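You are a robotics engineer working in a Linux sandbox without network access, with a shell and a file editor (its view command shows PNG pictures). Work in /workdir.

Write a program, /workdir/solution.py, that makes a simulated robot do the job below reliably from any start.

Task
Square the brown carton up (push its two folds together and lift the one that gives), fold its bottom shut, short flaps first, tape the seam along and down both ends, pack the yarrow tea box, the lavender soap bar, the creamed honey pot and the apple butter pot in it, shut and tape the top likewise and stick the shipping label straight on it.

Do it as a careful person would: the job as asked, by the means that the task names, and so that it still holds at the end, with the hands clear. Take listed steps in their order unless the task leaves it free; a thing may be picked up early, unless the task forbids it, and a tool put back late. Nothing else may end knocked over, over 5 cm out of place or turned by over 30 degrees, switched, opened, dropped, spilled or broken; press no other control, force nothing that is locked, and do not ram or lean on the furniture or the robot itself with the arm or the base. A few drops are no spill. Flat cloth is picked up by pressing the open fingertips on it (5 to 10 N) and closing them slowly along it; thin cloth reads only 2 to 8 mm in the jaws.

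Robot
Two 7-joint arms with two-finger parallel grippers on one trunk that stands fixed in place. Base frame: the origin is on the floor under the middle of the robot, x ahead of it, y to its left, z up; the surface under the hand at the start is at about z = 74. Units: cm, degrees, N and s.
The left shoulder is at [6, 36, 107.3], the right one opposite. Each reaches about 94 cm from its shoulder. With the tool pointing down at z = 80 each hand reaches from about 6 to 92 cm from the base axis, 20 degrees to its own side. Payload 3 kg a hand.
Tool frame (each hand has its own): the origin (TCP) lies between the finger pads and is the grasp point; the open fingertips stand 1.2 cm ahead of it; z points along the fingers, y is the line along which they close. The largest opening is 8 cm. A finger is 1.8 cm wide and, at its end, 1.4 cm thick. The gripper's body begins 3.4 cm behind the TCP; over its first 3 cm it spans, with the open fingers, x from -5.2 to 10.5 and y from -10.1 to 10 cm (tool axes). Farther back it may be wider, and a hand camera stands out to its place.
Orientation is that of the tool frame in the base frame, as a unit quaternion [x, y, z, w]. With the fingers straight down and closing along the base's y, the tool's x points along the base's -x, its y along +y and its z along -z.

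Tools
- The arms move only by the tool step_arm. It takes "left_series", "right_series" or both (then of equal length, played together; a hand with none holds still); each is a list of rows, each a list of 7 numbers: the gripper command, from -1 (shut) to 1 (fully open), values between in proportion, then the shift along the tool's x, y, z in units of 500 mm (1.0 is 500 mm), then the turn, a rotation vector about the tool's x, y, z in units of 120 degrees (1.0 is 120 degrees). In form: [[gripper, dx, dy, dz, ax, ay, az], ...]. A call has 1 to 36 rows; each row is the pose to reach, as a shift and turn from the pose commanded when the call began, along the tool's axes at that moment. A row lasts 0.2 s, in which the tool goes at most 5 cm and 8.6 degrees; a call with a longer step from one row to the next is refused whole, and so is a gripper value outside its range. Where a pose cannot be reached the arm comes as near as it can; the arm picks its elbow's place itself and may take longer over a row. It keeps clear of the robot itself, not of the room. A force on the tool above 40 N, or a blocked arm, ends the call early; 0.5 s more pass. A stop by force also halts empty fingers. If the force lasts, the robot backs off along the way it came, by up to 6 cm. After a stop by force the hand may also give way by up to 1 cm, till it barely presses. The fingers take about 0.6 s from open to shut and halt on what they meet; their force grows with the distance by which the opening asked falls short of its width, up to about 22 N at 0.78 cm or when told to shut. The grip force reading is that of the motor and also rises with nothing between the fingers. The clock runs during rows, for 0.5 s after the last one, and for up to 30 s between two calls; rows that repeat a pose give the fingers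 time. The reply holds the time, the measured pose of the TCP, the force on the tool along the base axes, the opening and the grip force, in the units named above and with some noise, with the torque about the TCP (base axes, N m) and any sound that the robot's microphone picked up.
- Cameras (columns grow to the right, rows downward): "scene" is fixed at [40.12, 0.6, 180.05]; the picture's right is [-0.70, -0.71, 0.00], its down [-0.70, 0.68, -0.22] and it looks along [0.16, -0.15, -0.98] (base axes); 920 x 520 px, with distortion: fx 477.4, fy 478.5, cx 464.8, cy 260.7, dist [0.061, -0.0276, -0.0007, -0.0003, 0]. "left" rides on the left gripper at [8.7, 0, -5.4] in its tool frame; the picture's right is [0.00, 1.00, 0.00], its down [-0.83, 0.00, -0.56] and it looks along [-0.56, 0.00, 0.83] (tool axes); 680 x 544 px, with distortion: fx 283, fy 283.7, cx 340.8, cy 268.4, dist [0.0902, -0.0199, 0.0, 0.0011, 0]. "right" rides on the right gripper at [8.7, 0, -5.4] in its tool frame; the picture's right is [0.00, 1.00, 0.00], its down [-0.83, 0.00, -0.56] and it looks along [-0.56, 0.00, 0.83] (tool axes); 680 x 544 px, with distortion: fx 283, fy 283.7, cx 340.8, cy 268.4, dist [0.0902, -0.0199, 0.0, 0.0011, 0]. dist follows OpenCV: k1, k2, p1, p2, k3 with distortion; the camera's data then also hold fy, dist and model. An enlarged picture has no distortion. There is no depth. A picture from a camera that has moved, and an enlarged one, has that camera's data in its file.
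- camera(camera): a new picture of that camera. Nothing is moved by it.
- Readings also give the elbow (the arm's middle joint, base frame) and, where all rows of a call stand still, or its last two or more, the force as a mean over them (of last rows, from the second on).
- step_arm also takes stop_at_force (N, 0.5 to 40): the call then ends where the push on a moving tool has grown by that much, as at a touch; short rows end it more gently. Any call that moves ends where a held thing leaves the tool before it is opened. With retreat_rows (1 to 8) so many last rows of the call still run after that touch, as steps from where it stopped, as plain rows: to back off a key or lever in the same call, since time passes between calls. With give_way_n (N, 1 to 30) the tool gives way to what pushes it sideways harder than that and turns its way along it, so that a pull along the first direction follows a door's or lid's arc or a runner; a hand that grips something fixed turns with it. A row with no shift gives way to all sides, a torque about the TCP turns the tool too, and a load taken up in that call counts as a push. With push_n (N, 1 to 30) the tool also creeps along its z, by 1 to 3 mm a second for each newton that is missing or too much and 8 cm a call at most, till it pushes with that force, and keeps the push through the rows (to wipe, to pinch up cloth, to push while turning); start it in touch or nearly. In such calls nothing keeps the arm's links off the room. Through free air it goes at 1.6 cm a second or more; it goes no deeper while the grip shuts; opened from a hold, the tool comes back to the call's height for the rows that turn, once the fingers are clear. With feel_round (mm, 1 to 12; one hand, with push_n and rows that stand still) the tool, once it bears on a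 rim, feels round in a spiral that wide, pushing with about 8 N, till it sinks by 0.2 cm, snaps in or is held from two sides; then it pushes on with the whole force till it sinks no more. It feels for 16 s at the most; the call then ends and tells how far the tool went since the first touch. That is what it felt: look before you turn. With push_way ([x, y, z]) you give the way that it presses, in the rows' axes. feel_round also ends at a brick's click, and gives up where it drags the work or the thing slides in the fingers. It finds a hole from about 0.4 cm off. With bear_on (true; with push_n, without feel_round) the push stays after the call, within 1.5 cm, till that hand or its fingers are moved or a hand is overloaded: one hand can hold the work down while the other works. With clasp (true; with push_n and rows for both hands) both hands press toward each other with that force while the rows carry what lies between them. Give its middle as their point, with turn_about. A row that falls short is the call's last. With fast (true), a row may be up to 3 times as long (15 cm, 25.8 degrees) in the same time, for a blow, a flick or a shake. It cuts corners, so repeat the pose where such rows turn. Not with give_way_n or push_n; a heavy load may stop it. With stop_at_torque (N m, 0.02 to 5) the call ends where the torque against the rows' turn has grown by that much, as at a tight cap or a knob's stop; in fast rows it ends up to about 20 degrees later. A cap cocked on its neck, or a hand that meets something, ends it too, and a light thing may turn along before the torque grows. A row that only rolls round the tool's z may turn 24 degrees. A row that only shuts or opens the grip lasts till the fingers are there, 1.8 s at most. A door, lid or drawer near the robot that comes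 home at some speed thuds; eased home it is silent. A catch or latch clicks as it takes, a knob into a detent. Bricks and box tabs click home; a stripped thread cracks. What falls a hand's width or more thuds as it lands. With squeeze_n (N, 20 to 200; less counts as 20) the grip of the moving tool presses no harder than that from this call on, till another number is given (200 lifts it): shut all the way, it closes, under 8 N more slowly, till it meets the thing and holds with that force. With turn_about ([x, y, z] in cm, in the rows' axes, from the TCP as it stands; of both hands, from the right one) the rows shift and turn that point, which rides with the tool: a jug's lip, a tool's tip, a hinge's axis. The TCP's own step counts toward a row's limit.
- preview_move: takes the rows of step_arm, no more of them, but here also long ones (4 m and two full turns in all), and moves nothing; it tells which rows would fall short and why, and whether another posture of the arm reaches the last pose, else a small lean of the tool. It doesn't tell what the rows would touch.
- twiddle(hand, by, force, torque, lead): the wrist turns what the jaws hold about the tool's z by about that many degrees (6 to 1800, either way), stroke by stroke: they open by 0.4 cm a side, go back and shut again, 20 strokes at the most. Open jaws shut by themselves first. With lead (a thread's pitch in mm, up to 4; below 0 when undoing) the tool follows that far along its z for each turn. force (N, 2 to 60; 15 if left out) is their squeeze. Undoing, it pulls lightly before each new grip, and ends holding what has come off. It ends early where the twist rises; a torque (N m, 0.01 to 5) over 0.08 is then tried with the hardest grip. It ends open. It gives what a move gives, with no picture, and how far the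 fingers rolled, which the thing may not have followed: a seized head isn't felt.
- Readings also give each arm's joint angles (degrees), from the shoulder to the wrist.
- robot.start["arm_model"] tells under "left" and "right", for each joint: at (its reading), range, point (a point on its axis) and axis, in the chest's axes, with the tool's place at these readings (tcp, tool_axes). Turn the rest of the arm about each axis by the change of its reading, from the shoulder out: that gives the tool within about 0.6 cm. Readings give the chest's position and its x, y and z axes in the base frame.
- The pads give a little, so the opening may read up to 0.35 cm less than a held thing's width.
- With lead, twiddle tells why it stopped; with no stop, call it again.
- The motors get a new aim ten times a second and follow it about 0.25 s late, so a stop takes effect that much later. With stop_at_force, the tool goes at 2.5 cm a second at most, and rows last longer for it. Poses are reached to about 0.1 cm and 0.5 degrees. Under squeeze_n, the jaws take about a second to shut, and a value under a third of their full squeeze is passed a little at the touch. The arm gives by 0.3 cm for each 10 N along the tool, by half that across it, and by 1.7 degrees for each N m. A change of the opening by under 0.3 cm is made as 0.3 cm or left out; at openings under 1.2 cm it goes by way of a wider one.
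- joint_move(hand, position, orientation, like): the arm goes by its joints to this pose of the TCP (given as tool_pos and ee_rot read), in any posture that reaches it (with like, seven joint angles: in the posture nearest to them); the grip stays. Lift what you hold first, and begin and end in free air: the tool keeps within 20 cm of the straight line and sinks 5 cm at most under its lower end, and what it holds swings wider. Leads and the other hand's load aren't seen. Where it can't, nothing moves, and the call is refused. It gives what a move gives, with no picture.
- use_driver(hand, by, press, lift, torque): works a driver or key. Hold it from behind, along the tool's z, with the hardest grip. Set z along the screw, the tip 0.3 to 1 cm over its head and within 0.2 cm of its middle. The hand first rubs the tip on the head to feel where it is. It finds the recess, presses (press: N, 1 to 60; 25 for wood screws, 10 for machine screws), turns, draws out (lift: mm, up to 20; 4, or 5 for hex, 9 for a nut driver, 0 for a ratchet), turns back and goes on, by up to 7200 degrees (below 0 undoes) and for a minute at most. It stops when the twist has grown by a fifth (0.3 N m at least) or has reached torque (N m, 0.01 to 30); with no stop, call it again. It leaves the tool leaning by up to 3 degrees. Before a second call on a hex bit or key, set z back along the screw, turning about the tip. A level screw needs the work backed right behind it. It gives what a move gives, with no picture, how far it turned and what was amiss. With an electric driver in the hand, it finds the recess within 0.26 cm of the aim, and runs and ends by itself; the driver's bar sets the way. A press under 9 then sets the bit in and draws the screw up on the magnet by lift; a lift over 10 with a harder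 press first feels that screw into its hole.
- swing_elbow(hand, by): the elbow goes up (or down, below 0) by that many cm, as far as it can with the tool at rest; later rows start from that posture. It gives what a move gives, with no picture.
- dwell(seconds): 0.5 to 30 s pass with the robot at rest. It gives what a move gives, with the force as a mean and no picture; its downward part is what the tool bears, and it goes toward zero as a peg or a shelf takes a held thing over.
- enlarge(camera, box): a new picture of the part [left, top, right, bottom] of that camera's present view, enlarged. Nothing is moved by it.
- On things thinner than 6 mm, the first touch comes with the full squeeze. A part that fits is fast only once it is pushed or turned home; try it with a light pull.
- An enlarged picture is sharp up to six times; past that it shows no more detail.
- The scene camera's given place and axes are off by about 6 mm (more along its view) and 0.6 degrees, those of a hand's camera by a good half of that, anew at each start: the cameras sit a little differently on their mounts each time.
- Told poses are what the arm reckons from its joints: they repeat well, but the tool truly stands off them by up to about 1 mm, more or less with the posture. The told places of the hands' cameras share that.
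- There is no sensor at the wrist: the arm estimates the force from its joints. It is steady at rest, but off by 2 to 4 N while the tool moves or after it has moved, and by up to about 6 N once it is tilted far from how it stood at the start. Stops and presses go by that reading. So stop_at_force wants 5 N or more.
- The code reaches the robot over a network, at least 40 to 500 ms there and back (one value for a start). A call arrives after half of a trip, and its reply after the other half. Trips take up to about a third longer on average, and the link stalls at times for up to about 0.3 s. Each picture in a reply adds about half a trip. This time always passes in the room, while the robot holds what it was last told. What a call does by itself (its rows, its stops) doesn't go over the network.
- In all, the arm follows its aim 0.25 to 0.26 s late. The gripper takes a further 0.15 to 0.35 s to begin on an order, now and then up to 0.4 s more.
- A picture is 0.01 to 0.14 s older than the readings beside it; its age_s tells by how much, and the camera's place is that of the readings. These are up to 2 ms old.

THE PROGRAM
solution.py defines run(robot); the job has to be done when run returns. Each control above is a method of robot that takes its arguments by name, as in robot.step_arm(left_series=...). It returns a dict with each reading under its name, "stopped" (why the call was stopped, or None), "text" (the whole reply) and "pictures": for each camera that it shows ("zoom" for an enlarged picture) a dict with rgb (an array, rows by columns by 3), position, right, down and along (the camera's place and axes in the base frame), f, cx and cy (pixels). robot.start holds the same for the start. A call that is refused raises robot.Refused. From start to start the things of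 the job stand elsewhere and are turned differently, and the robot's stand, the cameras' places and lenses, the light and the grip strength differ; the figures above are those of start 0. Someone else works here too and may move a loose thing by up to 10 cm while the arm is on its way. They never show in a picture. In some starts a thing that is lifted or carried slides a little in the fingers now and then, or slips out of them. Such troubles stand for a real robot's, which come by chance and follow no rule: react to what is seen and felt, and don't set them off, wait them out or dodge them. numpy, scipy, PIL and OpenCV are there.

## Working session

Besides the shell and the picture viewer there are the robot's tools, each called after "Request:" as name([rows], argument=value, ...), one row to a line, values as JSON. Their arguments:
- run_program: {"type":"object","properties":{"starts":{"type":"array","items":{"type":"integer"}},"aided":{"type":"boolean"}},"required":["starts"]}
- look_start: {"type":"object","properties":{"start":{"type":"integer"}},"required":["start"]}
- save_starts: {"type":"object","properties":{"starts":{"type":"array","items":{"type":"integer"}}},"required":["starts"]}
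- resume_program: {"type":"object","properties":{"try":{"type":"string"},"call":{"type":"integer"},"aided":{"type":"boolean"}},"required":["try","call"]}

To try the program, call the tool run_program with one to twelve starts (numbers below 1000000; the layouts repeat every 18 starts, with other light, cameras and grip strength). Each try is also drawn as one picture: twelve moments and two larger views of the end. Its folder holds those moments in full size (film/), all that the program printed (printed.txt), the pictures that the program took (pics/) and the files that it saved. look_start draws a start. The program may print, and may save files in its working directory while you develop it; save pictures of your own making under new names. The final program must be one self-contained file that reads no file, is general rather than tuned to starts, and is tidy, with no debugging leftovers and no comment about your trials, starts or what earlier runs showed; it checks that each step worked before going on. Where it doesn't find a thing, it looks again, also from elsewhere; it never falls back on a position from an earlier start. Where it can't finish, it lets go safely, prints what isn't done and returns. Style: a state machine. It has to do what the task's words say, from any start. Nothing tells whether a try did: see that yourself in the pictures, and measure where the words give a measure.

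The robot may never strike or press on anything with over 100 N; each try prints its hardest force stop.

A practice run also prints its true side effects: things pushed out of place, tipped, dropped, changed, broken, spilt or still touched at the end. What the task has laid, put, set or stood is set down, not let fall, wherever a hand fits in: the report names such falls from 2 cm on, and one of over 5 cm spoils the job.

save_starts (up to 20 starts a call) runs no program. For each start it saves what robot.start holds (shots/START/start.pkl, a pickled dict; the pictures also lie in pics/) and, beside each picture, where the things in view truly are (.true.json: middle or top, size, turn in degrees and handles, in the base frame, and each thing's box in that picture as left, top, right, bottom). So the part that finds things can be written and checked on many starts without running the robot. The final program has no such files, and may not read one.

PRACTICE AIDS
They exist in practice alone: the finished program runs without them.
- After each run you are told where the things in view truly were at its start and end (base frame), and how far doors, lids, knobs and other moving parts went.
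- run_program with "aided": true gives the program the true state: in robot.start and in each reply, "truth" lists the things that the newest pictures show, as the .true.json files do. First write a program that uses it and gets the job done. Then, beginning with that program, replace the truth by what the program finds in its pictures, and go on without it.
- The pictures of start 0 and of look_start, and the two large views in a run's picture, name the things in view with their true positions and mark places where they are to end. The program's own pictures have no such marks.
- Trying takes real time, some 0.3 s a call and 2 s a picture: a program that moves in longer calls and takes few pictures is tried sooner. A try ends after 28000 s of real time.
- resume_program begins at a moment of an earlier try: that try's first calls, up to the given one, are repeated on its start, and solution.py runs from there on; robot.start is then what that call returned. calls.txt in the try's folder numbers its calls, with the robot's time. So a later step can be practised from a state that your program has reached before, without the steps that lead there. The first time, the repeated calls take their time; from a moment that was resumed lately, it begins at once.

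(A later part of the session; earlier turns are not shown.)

```bash
cd /workdir; cat src/1_base* src/2_things*
```

```text
"""Sets up the brown carton, packs it, tapes it shut and labels it, with two arms.

The job is a state machine (class Job). Each state looks at the things it needs, works out the hands'
paths from what it saw, picks arm postures that keep clear of the room, moves, and checks the result.
Lengths are in cm, angles in degrees and forces in N, all in the robot's base frame.
"""
from collections import Counter
from dataclasses import dataclass, replace
from functools import lru_cache
from itertools import product
from typing import NamedTuple

import cv2
import numpy as np
from scipy.optimize import least_squares
from scipy.spatial.transform import Rotation

LEFT, RIGHT = HANDS = ("left", "right")
SIDE = {LEFT: 1, RIGHT: -1}
OTHER = {LEFT: RIGHT, RIGHT: LEFT}
X, Y, Z = np.eye(3)
TABLE = 74.0


class Trouble(Exception):
    """A step did not go as it should."""


class Blocked(Trouble):
    """A thing stands in the room, given as balls, that a move needs."""

    def __init__(self, name, balls):
        super().__init__(f"the {name} is in the way")
        self.name, self.balls = name, balls


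class Moved(Trouble):
    """A thing is no longer where the move was planned for."""


class Lost(Trouble):
    """A thing is not where it ought to be."""


# ------------------------------------------------------------------------------------------ geometry

def sin(degrees):
    return np.sin(np.radians(degrees))


def cos(degrees):
    return np.cos(np.radians(degrees))


def wrap(angle, period=360):
    return (angle + period / 2) % period - period / 2


def unit(v):
    return v / np.linalg.norm(v, axis=-1, keepdims=True)


def heading(yaw):
    return np.array([cos(yaw), sin(yaw), 0.0])


def yaw_of(v):
    return float(np.degrees(np.arctan2(v[1], v[0])))


def turn(axis, degrees):
    return Rotation.from_rotvec(axis * np.radians(degrees)).as_matrix()


def frame(z, x=None, y=None):
    """The axes, as columns, with this z and with x or y as near as can be to the given one."""
    z = unit(z)
    x = np.cross(y, z) if x is None else x - z * (x @ z)
    return np.column_stack([unit(x), np.cross(z, unit(x)), z])


def steps(first, last, size):
    """Even steps of at most this size, both ends included."""
    return np.linspace(first, last, int(np.ceil(abs(last - first) / size)) + 1)


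class Pose(NamedTuple):
    p: np.ndarray
    R: np.ndarray

    @staticmethod
    def placing(tool_point, at, R):
        """The pose with these axes that brings a point of the tool to a place."""
        return Pose(at - R @ tool_point, R)

    def moved(self, shift):
        return Pose(self.p + shift, self.R)

    def raised(self, height):
        return self.moved(height * Z)

    def turn_to(self, other):
        return Rotation.from_matrix(self.R.T @ other.R).as_rotvec(degrees=True)

    def rows_to(self, other, step, swing):
        far, wide = np.linalg.norm(other.p - self.p), np.linalg.norm(self.turn_to(other))
        return max(1, int(np.ceil(max(far / step, wide / swing))))

    def toward(self, other, share):
        swung = Rotation.from_rotvec(self.turn_to(other) * share, degrees=True).as_matrix()
        return Pose(self.p + (other.p - self.p) * share, self.R @ swung)


@lru_cache
def outline(half, round):
    """Points along the edges of a block of this half size, and the way the edge runs at each."""
    if round:
        rim = np.array([heading(yaw) for yaw in steps(0, 360, 40 / half[0])[1:]])
        return np.vstack([rim * half[0] + end * half[2] * Z for end in (1, -1)]), np.vstack([np.cross(Z, rim)] * 2)
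    edges = [(np.roll([along, one * half[i - 2], two * half[i - 1]], i), np.eye(3)[i])
             for i in range(3) if half[i] > 0.6 for one, two in product((1, -1), repeat=2)
             for along in steps(0.4 - half[i], half[i] - 0.4, 0.9)]
    return tuple(map(np.array, zip(*edges)))


class Block(NamedTuple):
    """A cuboid, which may be sheared a little, or a cylinder round its third axis."""
    centre: np.ndarray
    axes: np.ndarray
    half: np.ndarray
    round: bool = False

    @staticmethod
    def standing(place, yaw, size, foot=TABLE, round=False):
        return Block(np.array([place[0], place[1], foot + size[2] / 2]), turn(Z, yaw), np.array(size) / 2, round)

    def edges(self):
        points, ways = outline(tuple(self.half.round(3)), self.round)
        return self.centre + points @ self.axes.T, ways @ self.axes.T

    def distance(self, points):
        """How far the points are outside the block; below zero inside."""
        local = (points - self.centre) @ self.axes
        over = np.abs(local) - self.half
        if self.round:
            over = np.stack([np.hypot(local[..., 0], local[..., 1]) - self.half[0], over[..., 2]], -1)
        return np.linalg.norm(np.maximum(over, 0), axis=-1) + np.minimum(over.max(-1), 0)

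    def hides(self, eye, points):
        """Which of the points lie behind the block, seen from the eye."""
        half = self.half * ([0.85, 0.85, 1] if self.round else 1) - 0.03
        inverse = np.linalg.inv(self.axes)
        start, rays = inverse @ (eye - self.centre), inverse @ (points - eye).T + 1e-9
        one, two = (-half - start)[:, None] / rays, (half - start)[:, None] / rays
        enter, leave = np.minimum(one, two).max(0), np.maximum(one, two).min(0)
        return (enter < leave) & (enter < 1) & (leave > 0)


# -------------------------------------------------------------------------------- shapes of the things

LENGTH, WIDTH, WALL, FLAP, CARD, TAPE = 24.0, 17.0, 10.1, 8.6, 0.35, 4.8
LYING, INVERTED, UPRIGHT = "lying", "bottom up", "upright"


@dataclass(frozen=True)
class Thing:
    x: float
    y: float
    yaw: float
    FITTED, ANGLES = ("x", "y", "yaw"), ()
    PLAIN = 0.5  # the mean merit of its edges in a picture that shows it

    @property
    def place(self):
        return np.array([self.x, self.y, 0.0])

    @property
    def ahead(self):
        return heading(self.yaw)

    @property
    def aside(self):
        return heading(self.yaw + 90)

    def at(self, ahead, aside, z):
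        return self.place + ahead * self.ahead + aside * self.aside + z * Z

    def spots(self, aheads, asides, z):
        return np.array([self.at(ahead, aside, z) for ahead, aside in product(aheads, asides)])

    def shapes(self):
        """The blocks whose edges show in a picture."""
        return self.blocks()

    def edges(self):
        return tuple(map(np.vstack, zip(*(block.edges() for block in self.shapes()))))

    def toward(self, goal, share):
        return replace(self, **{name: getattr(self, name) + share * (getattr(goal, name) - getattr(self, name))
                                for name in ("x", "y", "yaw")})

    def way_to(self, goal, step=1.5, swing=4):
        count = max(np.linalg.norm(goal.place - self.place) / step, abs(goal.yaw - self.yaw) / swing, 1)
        return [self.toward(goal, share) for share in steps(0, 1, 1 / count)]

    def put(self, place, **changes):
        return replace(self, x=place[0], y=place[1], **changes)

    def balls(self, radius=0.0):
        """Balls along its edges."""
        points = self.edges()[0]
        return np.c_[points, np.full(len(points), radius)]

    def is_near(self, other, far, wide, period=180):
        return np.linalg.norm(self.place - other.place) < far and abs(wrap(self.yaw - other.yaw, period)) < wide


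@dataclass(frozen=True)
class Carton(Thing):
    """Lying, its place is the middle of the wall that it lies on, and it heads to the fold that gives.
    Standing, its place is its middle, and it heads along the seam, away from the robot.
    The four upper flaps are at 0 in line with their walls and at 90 when shut."""
    stance: str = LYING
    corner: float = 2.0
    right: float = 0.0
    far: float = 0.0
    left: float = 0.0
    near: float = 0.0
    sealed: bool = False
    PLAIN = 0.33

    @property
    def ANGLES(self):
        return ("corner",) if self.sealed or self.stance == LYING else ("corner", "right", "far", "left", "near")

    def variants(self, name):
        """The carton with one of its angles at each value that it can have."""
        first, last, step = (-78, 108, 6) if name != "corner" else (2, 122, 4) if self.stance == LYING else (75, 105, 5)
        return [replace(self, **{name: angle}) for angle in steps(first, last, step)]

    def tint(self):
        if self.sealed:
            return "orange", self.spots(steps(-10.5, 10.5, 3), (-1.2, 0), self.lid)
        return "brown", np.array([block.centre for block in self.blocks()])

    @property
    def rim(self):
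        return TABLE + WALL + (FLAP if self.stance == INVERTED else 0.2)

    @property
    def lid(self):
        return self.rim + CARD / 2

    def blocks(self):
        if self.sealed:
            body = Block.standing(self.place, self.yaw, (LENGTH + 2 * CARD, WIDTH + 2 * CARD, self.rim - TABLE))
            return [body._replace(axes=np.column_stack([self.ahead, heading(self.yaw + self.corner), Z])),
                    Block.standing(self.place, self.yaw, (LENGTH, TAPE, 0.06), self.lid - 0.06)]
        one, two, up = (self.ahead, Z, -self.aside) if self.stance == LYING else (self.ahead, self.aside, Z)
        long, short = LENGTH * one, WIDTH * (cos(self.corner) * one + sin(self.corner) * two)
        first = self.at(0, 0, TABLE + CARD) if self.stance == LYING else self.at(0, 0, self.rim - WALL / 2) - short / 2
        folds = first - long / 2 + np.array([0 * long, long, long + short, short])
        panels = []
        for i, angle in enumerate((self.right, self.far, self.left, self.near)):
            span = folds[(i + 1) % 4] - folds[i]
            along, half, high = unit(span), np.linalg.norm(span) / 2, WALL / 2 - CARD * (i % 2)
            out = np.cross(along, up)
            middle = folds[i] + span / 2 + out * CARD / 2
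            panels.append(Block(middle, np.column_stack([along, up, out]), np.array([half, WALL / 2, CARD / 2])))
            for end, bend in ((1, angle), (-1, 90 * (self.stance == UPRIGHT))):
                way = end * up * cos(bend) - out * sin(bend)
                face = end * up * sin(bend) + out * cos(bend)
                hinge = middle + end * high * up - out * CARD / 2
                panels.append(Block(hinge + way * FLAP / 2 + face * CARD / 2, np.column_stack([along, way, face]),
                                    np.array([half - 0.35, FLAP / 2, CARD / 2])))
        return panels


class Kind(NamedTuple):
    """One of the goods: its looks, how it is held, and its place in the carton."""
    size: tuple
    colour: str
    depth: float        # of the grasp under its top
    off_centre: float   # of the grasp, toward the hand's camera
    lean: float         # of the hand, which keeps its camera off the carton's wall
    aside: float        # of its place from the carton's middle
    rests_on: str = ""

    @property
    def round(self):
        return self.size[0] == self.size[1]


TEA, SOAP, HONEY, APPLE = "yarrow tea box", "lavender soap bar", "creamed honey pot", "apple butter pot"
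KINDS = {
    TEA: Kind((9.5, 5.2, 3.6), "green", 0.8, 3.0, 15, 3.3),
    SOAP: Kind((8.0, 5.0, 2.6), "purple", 0.7, 2.3, 15, 3.5, TEA),
    HONEY: Kind((5.4, 5.4, 4.1), "yellow", 0.5, 0.0, 19, -5.0),
    APPLE: Kind((5.4, 5.4, 4.1), "red", 0.8, 0.0, 19, -5.0, HONEY),
}
CARTON, GUN, FEEDER, LEAFLET, BENCH = "carton", "tape gun", "label feeder", "leaflet", "bench"


@dataclass(frozen=True)
class Good(Thing):
    name: str
    foot: float = TABLE

    @property
    def kind(self):
        return KINDS[self.name]

    @property
    def top(self):
        return self.foot + self.kind.size[2]

    def blocks(self):
        return [Block.standing(self.place, self.yaw, self.kind.size, self.foot, self.kind.round)]

    def shapes(self):
        length, width, _ = self.kind.size
        if self.kind.round:
            return [Block.standing(self.place, 0, (length, width, 0.1), self.top - 0.1, True)]
        return self.blocks() + [Block.standing(self.place, self.yaw, (length, 0.72 * width, 0.1), self.top - 0.05)]

    def tint(self):
        if self.kind.round:
            return self.kind.colour, np.array([self.at(0, 0, self.top) + 2.2 * heading(yaw) for yaw in range(0, 360, 45)])
        return self.kind.colour, self.spots((-3, -1, 1, 3), np.array([-0.44, 0.44]) * self.kind.size[1], self.top)


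class HeldGood(Good):
    FITTED = Good.FITTED + ("foot",)


@dataclass(frozen=True)
class Label(Thing):
    """Heads from its barcode end, which hangs over the feeder's edge, to its other end."""
    z: float = TABLE + 7.5
    LENGTH, WIDTH = 11.4, 7.6

    def blocks(self):
        return [Block.standing(self.place, self.yaw, (self.LENGTH, self.WIDTH, 0.1), self.z - 0.1)]

    def tint(self):
        return "white", self.spots((-4.5, -1.5, 1.5, 4.5), (-3.3, 3.3), self.z)


@dataclass(frozen=True)
class Feeder(Label):
    """The feeder with the label on it; its place is the label's."""

    def blocks(self):
        return super().blocks() + [Block.standing(self.at(2.6, 0, 0), self.yaw, (11.8, 12.0, 7.4))]


@dataclass(frozen=True)
class Gun(Thing):
    """Lies on its side and heads from its handle to its roller."""
    AXIS, PLAIN = TABLE + 2.9, 0.42

    def blocks(self):
        return [Block.standing(self.at(-8.9, -1.7, 0), self.yaw, (13.0, 2.0, 3.0), self.AXIS - 1.5),
                Block.standing(self.at(3.5, 0.85, 0), self.yaw, (10.9, 10.9, 4.8), self.AXIS - 2.4, True),
                Block.standing(self.at(14.0, -4.9, 0), self.yaw, (2.4, 2.4, 5.2), self.AXIS - 2.6, True)]

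    def shapes(self):
        return self.blocks() + [Block.standing(self.at(3.5, 0.85, 0), self.yaw, (7.6, 7.6, 0.1), self.AXIS + 2.35, True)]

    def tint(self):
        return "red", np.vstack([self.spots((-14, -11, -8, -5), [-1.7], self.AXIS + 1.5),
                                 self.spots((1.8, 5.2), (-0.9, 2.6), self.AXIS + 2.4)])


@dataclass(frozen=True)
class Leaflet(Thing):
    """Leans back from the middle of its foot, the way it heads."""
    WIDTH, SLOPE, LEAN = 42.0, 30.3, 29.2

    def blocks(self):
        way = cos(self.LEAN) * Z + sin(self.LEAN) * self.ahead
        return [Block(self.at(0, 0, TABLE) + way * self.SLOPE / 2, np.column_stack([self.aside, way, np.cross(self.aside, way)]),
                      np.array([self.WIDTH / 2, self.SLOPE / 2, 0.1]))]

    def tint(self):
        return "white", self.spots([1.5 * sin(self.LEAN)], steps(-19, 19, 4), TABLE + 1.5 * cos(self.LEAN))


@dataclass(frozen=True)
class Bench(Thing):
    """Its place is the left end of its front edge. The strip at its back holds stores and is kept clear of."""

    def blocks(self):
        return [Block.standing(self.at(30, -50, 0), self.yaw, (200, 300, 20), TABLE - 20.5),
                Block.standing(self.at(70, -50, 0), self.yaw, (30, 300, 18))]
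```

```bash
cd /workdir; cat src/3_vision*
```

```text
# -------------------------------------------------------------------------------------------- vision

BALL_SURFACE = unit(np.array([point for point in product((-1, 0, 1), repeat=3) if any(point)], float))
BINS = 8
COARSE, FINE = 1.1, 0.3


def balanced(rgb, clear):
    """The picture in Lab colours, with the cast and brightness that give its wood and card their usual brown."""
    brown = clear & (rgb[..., 0] > 1.12 * rgb[..., 1]) & (rgb[..., 0] < 1.7 * rgb[..., 1]) & (rgb[..., 1] > 1.12 * rgb[..., 2])
    gain = np.float32([0.57, 0.44, 0.31]) / np.median(rgb[brown], 0) if brown.mean() > 0.05 else 1
    return cv2.cvtColor(np.minimum(cv2.GaussianBlur(rgb, (0, 0), 0.9) * gain, 1), cv2.COLOR_RGB2Lab)


def colour_masks(lab):
    light, hue, chroma = lab[..., 0], np.degrees(np.arctan2(lab[..., 2], lab[..., 1])), np.hypot(lab[..., 1], lab[..., 2])
    vivid = chroma > 0.5 * (light + 16)
    return {"brown": (hue > 52) & (hue < 92) & (chroma > 7),
            "red": (hue > 10) & (hue < 50) & (chroma > 18),
            "green": (hue > 108) & (hue < 185) & (chroma > 9),
            "purple": (hue > -90) & (hue < 15) & (chroma > 8),
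            "white": (light > 57) & (chroma < 19),
            "orange": (hue > 50) & (hue < 90) & vivid,
            "yellow": np.where(light > 57, (chroma < 19) | (hue > 80), (hue > 71) & (hue < 110) & vivid)}


class View:
    """A hand camera's picture without distortion, with its colours, its edges and the parts that the robot covers."""

    def __init__(self, picture, hand, mount, robot_balls):
        self.hand, self.mount = hand, mount
        self.told = Pose(np.array(picture["position"]), np.column_stack([picture[way] for way in ("right", "down", "along")]))
        self.lens = np.array([[picture["f"], 0, picture["cx"]], [0, picture["fy"], picture["cy"]], [0, 0, 1]])
        rgb, inside = (cv2.undistort(image, self.lens, np.array(picture["dist"]))
                       for image in (picture["rgb"].astype(np.float32) / 255, np.ones(picture["rgb"].shape[:2], np.uint8)))
        for ball in robot_balls:
            pixels, depth = self.project(ball[:3] + 1.15 * ball[3] * BALL_SURFACE)
            if depth.min() > 0.5:
                cv2.fillConvexPoly(inside, cv2.convexHull(pixels.astype(np.int32)), 0)
        self.clear = cv2.erode(inside, np.ones((9, 9)), borderValue=0) > 0
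        self.lab = balanced(rgb, self.clear)
        self.colours = colour_masks(self.lab)
        across, down = (cv2.Sobel(self.lab, -1, *way) * np.float32([1, 1.5, 1.5]) / 8 for way in ((1, 0), (0, 1)))
        self.tensor = np.dstack([(a * b).sum(2) * self.clear for a, b in ((across, across), (across, down), (down, down))])
        edges = [self.merit(self.strength(self.tensor, np.float32(heading(180 * i / BINS)))) for i in range(BINS)]
        self.near_edges = {grain: np.array([cv2.GaussianBlur(cv2.dilate(image, np.ones((size, size))), (0, 0), size / 4) for image in edges])
                           for grain, size in ((COARSE, 7), (FINE, 3))}

    @property
    def camera(self):
        return Pose(self.told.p + self.told.R @ self.mount[:3], self.told.R @ Rotation.from_rotvec(self.mount[3:], degrees=True).as_matrix())

    def project(self, points):
        camera = self.camera
        seen = ((points - camera.p).reshape(-1, 3) @ (camera.R @ self.lens.T)).reshape(points.shape)
        return seen[..., :2] / np.maximum(seen[..., 2:], 0.1), seen[..., 2]

    def on_level(self, pixels, z):
        rays = np.c_[pixels, np.ones(len(pixels))] @ np.linalg.inv(self.lens).T @ self.camera.R.T
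        return self.camera.p + rays * (z - self.camera.p[2]) / np.minimum(rays[:, 2:], -0.05)

    def index(self, pixels):
        return tuple(np.clip(pixels[..., i] + 0.5, 0, size - 1).astype(int) for i, size in zip((1, 0), self.clear.shape))

    def sees(self, points, blocks):
        seen, eye = self.clear[self.index(self.project(points)[0])], self.camera.p
        for block in blocks:
            seen[seen] = ~block.hides(eye, points[seen])
        return seen

    def across(self, points, ways):
        """The pixels of the points of an edge, the way across the edge there, and the pixels to a cm."""
        pixels, depth = self.project(points)
        along = self.project(points + 0.1 * ways)[0] - pixels + 1e-9
        return pixels, unit(along[..., ::-1] * [1, -1]), self.lens[0, 0] / np.maximum(depth, 0.1)

    @staticmethod
    def strength(tensor, normal):
        """How sharply the colour changes across this way, less what it changes along it."""
        a, b = normal[..., 0], normal[..., 1]
        across = tensor[..., 0] * a * a + 2 * tensor[..., 1] * a * b + tensor[..., 2] * b * b
        return np.sqrt(np.maximum(across - 4 * (tensor[..., 0] + tensor[..., 2] - across), 0))

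    @staticmethod
    def merit(strength):
        return np.clip((strength - 0.5) / (strength + 1.0) * 1.3, 0, 1)

    def nearest_edges(self, points, ways, reach):
        """For each point, the best edge of the picture within reach: its pixel, the way across it and its merit."""
        pixels, normals, scale = self.across(points, ways)
        shares = np.linspace(-1, 1, 21)
        line = (pixels[:, None] + shares[:, None] * (normals * (reach * scale + 1)[:, None])[:, None]).astype(np.float32)
        strength = self.strength(cv2.remap(self.tensor, line, None, cv2.INTER_LINEAR), normals[:, None])
        peak = (strength[:, 1:-1] >= strength[:, :-2]) & (strength[:, 1:-1] > strength[:, 2:])
        merit = self.merit(strength[:, 1:-1]) * peak * (1 - 0.7 * shares[1:-1] ** 2)
        return line[np.arange(len(line)), merit.argmax(1) + 1], normals, merit.max(1)

    def shows(self, colour, points, spread, blocks):
        """Which of the points are in sight and have this colour within so many pixels."""
        shown = cv2.dilate(np.uint8(self.colours[colour] & self.clear), np.ones((spread, spread)))[self.index(self.project(points)[0])] > 0
        shown[shown] = self.sees(points[shown], blocks)
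        return shown


def matches(thing, views, others, reach):
    """For each view that shows the thing: which of its edge points are in sight, and the picture's edges near them."""
    points, ways = thing.edges()
    for view in views:
        seen = view.sees(points, thing.shapes() + others)
        if seen.any():
            yield view, seen, *view.nearest_edges(points[seen], ways[seen], reach)


def merits(thing, views, others, reach=0.15):
    return np.concatenate([[], *(match[-1] for match in matches(thing, views, others, reach))])


def support(thing, views, others, reach=0.15):
    return (merits(thing, views, others, reach) - 0.25).sum()


def refine(things, views, others, reaches=(0.6, 0.3, 0.15), mounts=()):
    """Moves the things, and the cameras on the given mounts, until their edges lie on the pictures' edges."""
    for reach in reaches:
        found = [list(matches(thing, views, others + [block for other in things if other is not thing for block in other.shapes()], reach))
                 for thing in things]
        start = np.array(mounts)

        def changed(change):
            values = iter(change)
            for mount, was in zip(mounts, start):
                mount[:] = was + [next(values) for _ in was]
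            return [replace(thing, **{name: getattr(thing, name) + next(values) * (1 if name in ("x", "y", "foot") else 6)
                                      for name in thing.FITTED + thing.ANGLES}) for thing in things]

        def misses(change):
            parts = [change, 3 * (start.ravel() + change[:start.size])]
            for thing, own in zip(changed(change), found):
                points = thing.edges()[0]
                parts += [((view.project(points[seen])[0] - pixels) * normals).sum(1) * merit for view, seen, pixels, normals, merit in own]
            return np.concatenate(parts)

        count = start.size + sum(len(thing.FITTED + thing.ANGLES) for thing in things)
        things = changed(least_squares(misses, np.zeros(count), loss="soft_l1", f_scale=0.3 + 2 * reach, max_nfev=4).x)
    return things


def candidates(guess, views, others, far, wide, grain):
    """The places and turns, within these bounds of the guess, where the thing's colour and edges agree best with
    the views, as (score, thing), best first."""
    grid = guess.place + [(x, y, 0) for x, y in product(steps(-far[0], far[0], grain), steps(-far[1], far[1], grain))]
    (points, ways), (colour, spots), shapes = guess.edges(), guess.tint(), guess.shapes()
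    in_sight = [np.flatnonzero(~np.any([block.hides(view.camera.p, points) for block in shapes], 0)) for view in views]
    ranked = []
    for yaw in steps(-wide, wide, 70 * grain / np.linalg.norm((points - guess.place)[:, :2], axis=1).max()):
        R = turn(Z, yaw)
        probes = grid[:, None] + (spots - guess.place) @ R.T
        places = grid[np.max([view.shows(colour, probes, 7, others) for view in views], 0).mean(1) > 0.5]
        score = np.zeros(len(places))
        for view, seen in zip(views, in_sight):
            some = seen[::1 + len(seen) // 70]
            pixels, normals, _ = view.across(places[:, None] + (points[some] - guess.place) @ R.T, ways[some] @ R.T)
            bins = np.rint(np.arctan2(normals[..., 1], normals[..., 0]) / np.pi * BINS).astype(int) % BINS
            rows, columns = view.index(pixels)
            score += ((view.near_edges[grain][bins, rows, columns] - 0.3) * view.clear[rows, columns]).mean(1)
        ranked += [(score[i], replace(guess, x=places[i, 0], y=places[i, 1], yaw=guess.yaw + yaw)) for i in np.argsort(-score)[:50]]
    return sorted(ranked, key=lambda entry: -entry[0])


def distinct(ranked, count):
    best = []
    for _, thing in ranked:
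        if len(best) < count and not any(thing.is_near(other, 1.6, 15, 360) for other in best):
            best.append(thing)
    return best


def is_in_sight(thing, views, others):
    return any(view.sees(thing.tint()[1], others).all() for view in views)


def is_there(thing, views, others, reach=0.15):
    """Whether enough of the thing is in sight, with its colour and its edges."""
    colour, spots = thing.tint()
    tinted = np.max([view.shows(colour, spots, 3, others) for view in views], 0)
    merit = merits(thing, views, others, reach)
    return tinted.mean() > 0.45 and len(merit) >= 12 and merit.mean() > thing.PLAIN


def settle(thing, views, others, angles):
    """Fits the thing, from the best value of each of the named angles on; one that does not show stays as it is."""
    for name in angles:
        thing = max([thing, *thing.variants(name)], key=lambda variant: support(variant, views, others, 0.5)
                    - min(0.5 * abs(getattr(variant, name) - getattr(thing, name)), 8))
    return refine([thing], views, others)[0]


def locate(guess, views, others, far=(12, 12), wide=30, reach=0.15, angles=()):
    """The thing as the views show it, or None."""
    rough = distinct(candidates(guess, views, others, far, wide, COARSE), 12)
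    close = [entry for start in rough for entry in candidates(start, views, others, (0.9, 0.9), min(wide, 8), FINE)[:1]]
    fits = [settle(start, views, others, angles) for start in [guess] + distinct(sorted(close, key=lambda entry: -entry[0]), 3)]
    fits = [fit for fit in fits if is_there(fit, views, others, reach)]
    return max(fits, key=lambda fit: support(fit, views, others, reach), default=None)


def tape_shows(carton, views):
    """Whether tape lies along the carton's seam and runs down both of its ends."""
    seam = carton.spots(steps(-11, 11, 2), [0], carton.lid)
    ends = [np.array([carton.at(end * (LENGTH / 2 + CARD), 0, carton.lid - down) for down in (1, 2, 3)]) for end in (1, -1)]
    return all(np.max([view.shows("orange", spots, 3, carton.blocks()) for view in views], 0).mean() > 0.9 for spots in (seam, *ends))


def find_bench(views):
    """The bench, from the red strip along its front edge."""
    pieces = []
    for view in views:
        labels = cv2.connectedComponents((view.colours["red"] & view.clear).astype(np.uint8))[1]
        for label in np.flatnonzero(np.bincount(labels.ravel())[1:] > 300) + 1:
            pieces.append(view.on_level(np.argwhere(labels == label)[:, ::-1], TABLE))
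    pieces = [points for points in pieces if np.ptp(points[:, 1]) > 8 * np.std(points[:, 0]) + 3]
    if not pieces:
        return None
    line = np.median(max(pieces, key=lambda points: np.ptp(points[:, 1]))[:, 0])
    points = np.vstack(pieces)
    points = points[np.abs(points[:, 0] - line) < 2]
    return Bench(line - 1.3, np.percentile(points[:, 1], 99.8), 0)


def shapes_of(things, but=()):
    return [block for name, thing in things.items() if name not in (BENCH, *but) for block in thing.shapes()]


def search_bench(name, bench, views, others, reach=0.15):
    """Looks for a thing all over the bench."""
    x, y = bench.x + 28, -20
    if name in KINDS:
        return locate(Good(x, y, 0, name), views, others, (27, 65), 90 * (not KINDS[name].round), reach)
    guess, far, wide = {LEAFLET: (Leaflet(x + 14, y, 0), (16, 35), 35), GUN: (Gun(x, y, 0), (26, 65), 180),
                        FEEDER: (Feeder(x + 8, y, 0), (20, 65), 90), CARTON: (Carton(x - 4, y, -90), (16, 30), 45)}[name]
    return locate(guess, views, others, far, wide, reach)


def survey(views, mounts):
    """Finds the things on the bench, and with their help how the cameras sit on their mounts."""
    things = {}
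    for reach in (0.6, 0.15):
        bench, guesses, things = find_bench(views), things, {}
        if bench is None:
            return {}
        for name in (LEAFLET, GUN, FEEDER, TEA, SOAP, APPLE, HONEY, CARTON):
            others = shapes_of(things)
            thing = (name in guesses and locate(guesses[name], views, others, (2, 2), 10)) or search_bench(name, bench, views, others, reach)
            if thing:
                things[name] = thing
        things = dict(zip(things, refine(list(things.values()), views, [], (0.9, 0.6, 0.4, 0.25, 0.15), list(mounts.values()))))
    return {**things, BENCH: bench}
```

```bash
cd /workdir; cat src/4_arms*
```

```text
# ---------------------------------------------------------------------------------------------- arms

TIP = np.array([0, 0, 1.2])
OPEN, SHUT = 8.0, 0.0

# Balls (x, y, z, radius) in the tool's frame that cover the gripper's body and camera, and the link behind it.
HAND_BALLS = np.array([(0, y, -5.3, 1.9) for y in np.linspace(-8.3, 8.3, 9)]
                      + [(0, y, -8.0, 3.0) for y in np.linspace(-7, 7, 5)]
                      + [(-3.6, 0, -6.5, 2.2), (9.3, 0, -6.8, 2.1), (5.5, 0, -8.2, 1.8)]
                      + [(0, 0, -13, 4.6), (0, 0, -17.5, 5.0), (0, 0, -22, 5.0)])
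LINK_RADII = np.array([8, 7, 6.5, 6.5, 6.5, 6.5, 6.5, 6.5, 6, 6, 6, 6.5, 6, 6])


def hand_balls(opening, load=()):
    fingers = [(0, side * (opening / 2 + out), z, radius)
               for side in (1, -1) for out, z, radius in ((0.7, 0.3, 0.9), (1.0, -1.2, 1.1), (1.4, -2.6, 1.4))]
    return np.vstack([HAND_BALLS, fingers, *load])


def carried(balls, p, R):
    """Balls of the tool's frame in the base frame, for each of the poses."""
    centres = p[..., None, :] + balls[:, :3] @ np.swapaxes(R, -1, -2)
    return np.concatenate([centres, np.broadcast_to(balls[:, 3:], centres.shape[:-1] + (1,))], -1)


def room(balls, blocks):
    """The least gap between each set of balls and the blocks."""
    gaps = [(block.distance(balls[..., :3]) - balls[..., 3]).min(-1) for block in blocks]
    return np.min(gaps, 0) if gaps else np.full(balls.shape[:-2], 99.0)


def gap(one, two):
    """The least gap between sets of balls."""
    a, b = one[..., :3], two[..., :3]
    square = (a * a).sum(-1)[..., :, None] + (b * b).sum(-1)[..., None, :] - 2 * a @ np.swapaxes(b, -1, -2)
    return (np.sqrt(np.maximum(square, 0)) - one[..., :, None, 3] - two[..., None, :, 3]).min((-1, -2))


class Arm:
    """The kinematics of one arm. Postures are joint angles in radians, and come in batches."""
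    NATURAL = np.radians([0, 15, 0, 110, 0, 55, -45])
    STRETCHED = np.radians(40)

    def __init__(self, model, chest, chest_axes):
        self.at = np.radians(model["at"])
        self.low, self.high = np.radians(model["range"]).T
        self.low[3] = max(self.low[3], self.STRETCHED)
        self.points = np.array(model["point"]) @ chest_axes + chest
        self.axes = unit(np.array(model["axis"]) @ chest_axes)
        self.tool = Pose(np.array(model["tcp"]) @ chest_axes + chest, (np.array(model["tool_axes"]) @ chest_axes).T)
        self.cross = np.array([np.cross(np.eye(3), axis) for axis in self.axes])

    def forward(self, q):
        """The tool's place and axes, and a point on each joint's axis with that axis."""
        R, t = np.broadcast_to(np.eye(3), q.shape[:-1] + (3, 3)), 0
        points, axes = [], []
        for i, K in enumerate(self.cross):
            points.append(R @ self.points[i] + t)
            axes.append(R @ self.axes[i])
            angle = (q[..., i] - self.at[i])[..., None, None]
            R = R @ (np.eye(3) + np.sin(angle) * K + (1 - np.cos(angle)) * (K @ K))
            t = points[i] - R @ self.points[i]
        return R @ self.tool.p + t, R @ self.tool.R, np.stack(points, -2), np.stack(axes, -2)

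    def pose(self, q):
        return Pose(*self.forward(q)[:2])

    def solve(self, pose, q, rounds):
        """Moves each posture to the pose by the least turn of its joints, as the robot does; tells which got there."""
        for done in range(rounds + 1):
            p, R, points, axes = self.forward(q)
            miss = np.hstack([(pose.p - p) / 30, Rotation.from_matrix(pose.R @ np.swapaxes(R, 1, 2)).as_rotvec()])
            size = np.linalg.norm(miss, axis=1)
            if done == rounds or size.max() < 1e-3:
                return q, size < 4e-3
            lever = np.concatenate([np.cross(axes, p[:, None] - points) / 30, axes], 2)
            change = (lever @ np.linalg.solve(np.swapaxes(lever, 1, 2) @ lever + 1e-3 * np.eye(6), miss[..., None]))[..., 0]
            change *= np.minimum(1, 0.4 / (np.abs(change).max(1, keepdims=True) + 1e-9))
            q = np.clip(q + change, self.low + 0.04, self.high - 0.04)

    def postures(self, pose, now):
        """A spread of postures that reach the pose."""
        spread = np.random.default_rng(0).normal(size=(90, 7)) * [0.8, 0.4, 0.8, 0.3, 0.8, 0.6, 1.6]
        q, there = self.solve(pose, np.clip(np.vstack([now, self.NATURAL + spread]), self.low, self.high), 25)
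        distinct = []
        for posture in q[there]:
            if all(np.abs(posture - other).max() > 0.2 for other in distinct):
                distinct.append(posture)
        return np.reshape(distinct, (-1, 7))

    def follow(self, poses, q):
        """The courses of the postures that can follow the poses to the end."""
        course = q[:, None]
        for pose in poses:
            if len(course):
                q, there = self.solve(pose, course[:, -1], 5)
                course = np.concatenate([course, q[:, None]], 1)[there]
        return course[:, 1:]

    def margin(self, q):
        return np.degrees(np.minimum(q - self.low, self.high - q).min(-1))

    def balls(self, q, hand):
        """The balls that cover the arm's links, and those of the hand."""
        p, R, points, axes = self.forward(q)
        shoulder, upper, elbow, wrist = (points[..., i, :] for i in (0, 2, 3, 5))
        forearm = axes[..., 4, :] * np.sign((axes[..., 4, :] * (wrist - elbow)).sum(-1, keepdims=True))
        centres = np.stack([shoulder - 14 * Z, shoulder, *(shoulder + share * (upper - shoulder) for share in (0.28, 0.55, 0.82)),
                            elbow - 4 * axes[..., 3, :], elbow + 4 * axes[..., 3, :],
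                            *(wrist - back * forearm for back in (30, 23, 16, 9, 2)),
                            wrist - 5 * axes[..., 5, :], wrist + 5 * axes[..., 5, :]], -2)
        links = np.concatenate([centres, np.broadcast_to(LINK_RADII[:, None], centres.shape[:-1] + (1,))], -1)
        return links, carried(hand, p, R)


@dataclass
class Leg:
    """A stretch of a move: the poses for each hand that takes part, the pace in cm a row, a wait at its end,
    the pace in degrees a row, and balls that cover what the right hand holds."""
    poses: dict
    step: float = 4.5
    wait: float = 0.0
    swing: float = 8.0
    load: tuple = ()


def both(poses_of, *pace):
    return Leg({hand: list(poses_of(hand)) for hand in HANDS}, *pace)


def rows_of(start, leg, step, swing):
    """The leg's poses, filled in so that the hands keep time with each other."""
    rows, last = {hand: [] for hand in leg.poses}, start
    for poses in zip(*leg.poses.values()):
        goal = dict(zip(leg.poses, poses))
        count = max(last[hand].rows_to(goal[hand], step, swing) for hand in goal)
        for hand in goal:
            rows[hand] += [last[hand].toward(goal[hand], (k + 1) / count) for k in range(count)]
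        last = goal
    return rows


def paths_of(legs, step):
    """The poses of the hands through all the legs; a hand waits where a leg leaves it out."""
    last = {hand: poses[0] for leg in legs[::-1] for hand, poses in leg.poses.items()}
    paths = {hand: [] for hand in last}
    for leg in legs:
        rows = rows_of(last, leg, step, 2.4 * step)
        for hand in paths:
            paths[hand] += rows.get(hand, [last[hand]] * len(next(iter(rows.values()))))
            last[hand] = paths[hand][-1]
    return paths


def swept(legs, opening):
    """The balls that cover the grippers and their loads all along the legs."""
    last, balls = {hand: poses[0] for leg in legs[::-1] for hand, poses in leg.poses.items()}, []
    for leg in legs:
        for hand, poses in rows_of(last, leg, 2.5, 6).items():
            last[hand] = poses[-1]
            balls += [carried(hand_balls(opening, leg.load * (hand == RIGHT)), *map(np.array, zip(*poses))).reshape(-1, 4)]
    return np.vstack(balls)


class Plan(NamedTuple):
    cost: float
    courses: dict
    clearance: float
    margin: float


class Rig:
    """Moves the arms and keeps them clear of each other and of the things in the room."""

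    def __init__(self, robot, things):
        self.robot, self.things, self.reading = robot, things, robot.start
        chest, axes = np.array(self.reading["chest position"]), np.array(self.reading["chest axes"])
        self.arms = {hand: Arm(self.reading["arm_model"][hand], chest, axes) for hand in HANDS}
        self.aim = {hand: self.pose(hand) for hand in HANDS}
        self.opening = {hand: OPEN for hand in HANDS}
        self.load, self.held = dict.fromkeys(HANDS, ()), {}
        self.sounds, self.trail = "", []

    def pose(self, hand):
        return Pose(np.array(self.reading[hand + "_tool_pos"]), Rotation.from_quat(self.reading[hand + "_ee_rot"]).as_matrix())

    def posture(self, hand):
        return np.radians(self.reading[hand + "_joint angles"])

    def force(self, hand):
        return np.array(self.reading[hand + "_ft_force"])

    def give(self, hand, point):
        """How far a point of the tool is pushed off its aim."""
        pose, aim = self.pose(hand), self.aim[hand]
        return pose.p - aim.p + (pose.R - aim.R) @ point

    def width(self, hand):
        return self.reading[hand + "_width"]

    def balls(self, hand, q=None):
        return self.arms[hand].balls(self.posture(hand) if q is None else q, hand_balls(self.width(hand), self.load[hand]))

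    def things_with(self, carton):
        return {**self.things, CARTON: carton} if carton else self.things

    def blocks(self, carton=None):
        return [block for thing in self.things_with(carton).values() for block in thing.blocks()]

    # ---- planning

    def check(self, legs, opening, touching, carton=None):
        """Makes sure that the grippers meet nothing besides the things that they are meant to touch."""
        balls = swept(legs, opening)
        for name, thing in sorted(self.things_with(carton).items(), key=lambda entry: entry[0] in KINDS):
            if name not in touching and room(balls, thing.blocks()) < 0.15:
                raise Blocked(name, balls)

    def plan(self, legs, opening, touching, carton=None):
        """Picks the postures in which to begin the legs, with the carton as it is or as given. An arm that takes no part rests."""
        self.check(legs, opening, touching, carton)
        paths = paths_of(legs, 5)
        hands = list(paths)
        options, blocks = {}, self.blocks(carton)
        for hand in hands:
            arm, now = self.arms[hand], self.posture(hand)
            courses = arm.follow(paths[hand], arm.postures(paths[hand][0], now))
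            if not len(courses):
                raise Trouble(f"the {hand} arm does not reach")
            links, gripper = arm.balls(courses[:, ::2], hand_balls(opening, self.load[hand]))
            clear = room(links[..., 2:, :], blocks).min(1)
            cost = (self.crowding(clear) + np.maximum(0, 20 - arm.margin(courses).min(1)) ** 2 / 30
                    + 0.4 * np.linalg.norm(courses[:, 0] - now, axis=1) + 0.4 * np.abs(np.diff(courses, axis=1)).max(2).sum(1))
            best = np.argsort(cost)[:14]
            options[hand] = courses[best], np.concatenate([links, gripper], -2)[best], cost[best], clear[best]
        for hand in set(HANDS) - set(hands):
            still = np.concatenate(self.balls(hand, self.rest_posture(hand)), -2)[None, None]
            options[hand] = [None], still, np.zeros(1), np.full(1, 99.0)
        (_, left, left_cost, left_clear), (_, right, right_cost, right_clear) = options[LEFT], options[RIGHT]
        apart = np.array([gap(one, right).min(1) for one in left])
        cost = left_cost[:, None] + right_cost + self.crowding(apart)
        i, j = np.unravel_index(cost.argmin(), cost.shape)
        clearance = min(apart[i, j], left_clear[i], right_clear[j])
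        if clearance < 0.3:
            raise Trouble("the arms have no room")
        courses = {hand: options[hand][0][k] for hand, k in zip(HANDS, (i, j)) if hand in hands}
        return Plan(cost[i, j], courses, clearance, min(self.arms[hand].margin(courses[hand]).min() for hand in hands))

    @staticmethod
    def crowding(clearance):
        return np.maximum(0, 6 - clearance) ** 2 / 2 + 100 * (clearance < 0.3)

    def route(self, hand, goal):
        """Postures that lead to the goal through free air, or None."""
        arm, now, blocks = self.arms[hand], self.posture(hand), self.blocks()
        other = np.concatenate(self.balls(OTHER[hand]))

        def clearance(q):
            links, gripper = self.balls(hand, q)
            return np.min([room(links[..., 2:, :], blocks), room(gripper, blocks),
                           gap(np.concatenate([links, gripper], -2), other), gap(gripper, links[..., :5, :])], 0)

        def raised(q):
            return arm.solve(arm.pose(q).raised(8), q[None], 10)[0][0]

        share = np.linspace(0, 1, 13)[:, None]
        wanted = min(3.0, *(clearance(np.array([now, goal])) - 0.3))
        noise = np.random.default_rng(0).normal(size=(60, 7)) * np.linspace(0.1, 0.7, 60)[:, None]
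        middles = np.clip((now + goal) / 2 + noise, arm.low + 0.15, arm.high - 0.15)
        routes = [[now, goal], [now, raised(now), raised(goal), goal]] + [[now, middle, goal] for middle in middles]
        routes += [[now, raised(now), middle, raised(goal), goal] for middle in middles]
        for route in routes:
            if clearance(np.vstack([a + share * (b - a) for a, b in zip(route, route[1:])])).min() >= wanted:
                return route
        return None

    # ---- moving

    def call(self, control, **arguments):
        try:
            self.reading = control(**arguments)
        except self.robot.Refused as refusal:
            raise Trouble(f"a move was refused: {refusal}")
        self.sounds += " ".join(line for line in self.reading["text"].splitlines() if "heard" in line)
        if "left the tool" in str(self.reading["stopped"]) or any(self.width(hand) < width - 0.8 for hand, width in self.held.items()):
            self.aim = {hand: self.pose(hand) for hand in HANDS}
            self.trail, self.load, self.held = [], dict.fromkeys(HANDS, ()), {}
            raise Lost("a thing has slipped out of the fingers")

    def play(self, rows, **options):
        """Plays the rows, and tells why they were stopped, if they were."""
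        for first in range(0, len(next(iter(rows.values()))), 36):
            part, series = {hand: [self.aim[hand]] + poses[first:first + 36] for hand, poses in rows.items()}, {}
            for hand, (aim, *poses) in part.items():
                series[hand + "_series"] = [np.r_[self.opening[hand] / 4 - 1, (pose.p - aim.p) @ aim.R / 50,
                                                  aim.turn_to(pose) / 120].tolist() for pose in poses]
            self.call(self.robot.step_arm, **series, **options)
            stopped = self.reading["stopped"] or ("out of reach" if "out of reach" in self.reading["text"] else None)
            self.aim.update({hand: self.pose(hand) if stopped else poses[-1] for hand, poses in part.items()})
            if stopped:
                done = np.argmin(sum(np.array([self.aim[hand].rows_to(pose, 0.1, 0.5) for pose in poses]) for hand, poses in part.items()))
                part = {hand: poses[:max(done, 1)] for hand, poses in part.items()}
            self.trail.append((part, dict(self.opening)))
            if stopped:
                return stopped
        return None

    def perform(self, *legs, **options):
        """Plays the legs, which are all for the same hands, in as few calls as their waits allow."""
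        rows, start = {}, dict(self.aim)
        for leg in legs:
            for hand, poses in rows_of(start, leg, leg.step, leg.swing).items():
                rows[hand] = rows.get(hand, []) + poses
                start[hand] = poses[-1]
            if leg.wait or leg is legs[-1]:
                stopped, rows = self.play(rows, **options), {}
                if stopped:
                    raise Trouble(f"the arm stopped: {stopped}")
            if leg.wait:
                self.call(self.robot.dwell, seconds=leg.wait)

    def feel(self, leg, force):
        """Plays a leg until it ends or the hand meets this force; tells whether it did."""
        return self.play(rows_of(self.aim, leg, leg.step, leg.swing), stop_at_force=force) is not None

    def creep(self, hand, step, bears):
        """Moves the hand on step by step until `bears` says that it is enough, and gives the shift."""
        start = self.aim[hand].p
        for _ in range(10):
            if bears():
                return self.aim[hand].p - start
            self.perform(Leg({hand: [self.aim[hand].moved(step)] * 3}))
        raise Trouble("the hand meets nothing")

    def grip(self, openings, **options):
        changed = {hand: opening for hand, opening in openings.items() if options or opening != self.opening[hand]}
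        self.opening.update(changed)
        for hand in (hand for hand in changed if changed[hand] > SHUT):
            self.load[hand], _ = (), self.held.pop(hand, None)
        if changed:
            self.play({hand: [self.aim[hand]] * 4 for hand in changed}, **options)

    def back_out(self):
        """Takes the hands back the way they came, and lets go of things where they were taken."""
        try:
            for rows, openings in self.trail[::-1]:
                self.grip(openings)
                self.perform(Leg({hand: poses[::-1] for hand, poses in rows.items()}))
        finally:
            self.trail = []

    def come_free(self):
        """Backs out, sets down whatever a hand still holds, and opens the hands in free air."""
        self.back_out()
        for hand, width in dict(self.held).items():
            self.feel(Leg({hand: [self.aim[hand].raised(TABLE + 2 - self.aim[hand].p[2])]}, 0.5), 10)
            self.grip({hand: min(width + 2, OPEN)})
        for hand in HANDS:
            if room(self.balls(hand)[1], self.blocks()) < 3:
                self.play(rows_of(self.aim, Leg({hand: [self.aim[hand].raised(10)]}), 2, 8))
        self.grip(dict.fromkeys(HANDS, OPEN))
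        self.trail = []

    def swing(self, hand, route):
        """Follows a route by joint moves, in pieces so short that the tool neither strays nor sinks far in one."""
        arm = self.arms[hand]
        for start, end in zip(route, route[1:]):
            places = arm.forward(np.linspace(start, end, 9))[0]
            stray = np.linalg.norm(places - np.linspace(places[0], places[-1], 9), axis=1).max()
            if stray > 12 or places[:, 2].min() < min(places[[0, -1], 2]) - 2.5 or np.abs(end - start).max() > 2:
                self.swing(hand, [start, (start + end) / 2, end])
            elif np.abs(end - start).max() > 0.05:
                pose = arm.pose(end)
                self.call(self.robot.joint_move, hand=hand, position=pose.p.tolist(), like=np.degrees(end).tolist(),
                          orientation=Rotation.from_matrix(pose.R).as_quat().tolist())
                self.aim[hand] = self.pose(hand)
                if self.reading["stopped"]:
                    raise Trouble(f"the arm stopped: {self.reading['stopped']}")

    def natural(self, hand, pose):
        return self.arms[hand].solve(pose, Arm.NATURAL[None], 40)[0][0]

    def rest_posture(self, hand):
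        """High beside the work, with the camera on it."""
        pose = Pose(np.array([54, 36 * SIDE[hand] - 16, 113]), frame(-Z, x=-heading(-75 * SIDE[hand])))
        return self.natural(hand, pose)

    def rest(self):
        self.bring({hand: self.rest_posture(hand) for hand in HANDS})

    def begin(self, plan):
        self.bring({hand: plan.courses[hand][0] if hand in plan.courses else self.rest_posture(hand) for hand in HANDS})

    def bring(self, goals):
        """Brings the arms into these postures; where they are in each other's way, one steps aside."""
        self.trail = []
        for _ in range(3):
            for hand in list(goals):
                fits = all(gap(np.concatenate(self.balls(hand, goals[hand])), np.concatenate(self.balls(other))) > 3
                           for other in goals if other != hand)
                route = self.route(hand, goals[hand]) if fits else None
                if route:
                    self.swing(hand, route)
                    del goals[hand]
            if not goals:
                return
            for hand in goals:
                self.swing(hand, self.route(hand, self.rest_posture(hand)) or [])
        raise Trouble("the arms find no free way")
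```

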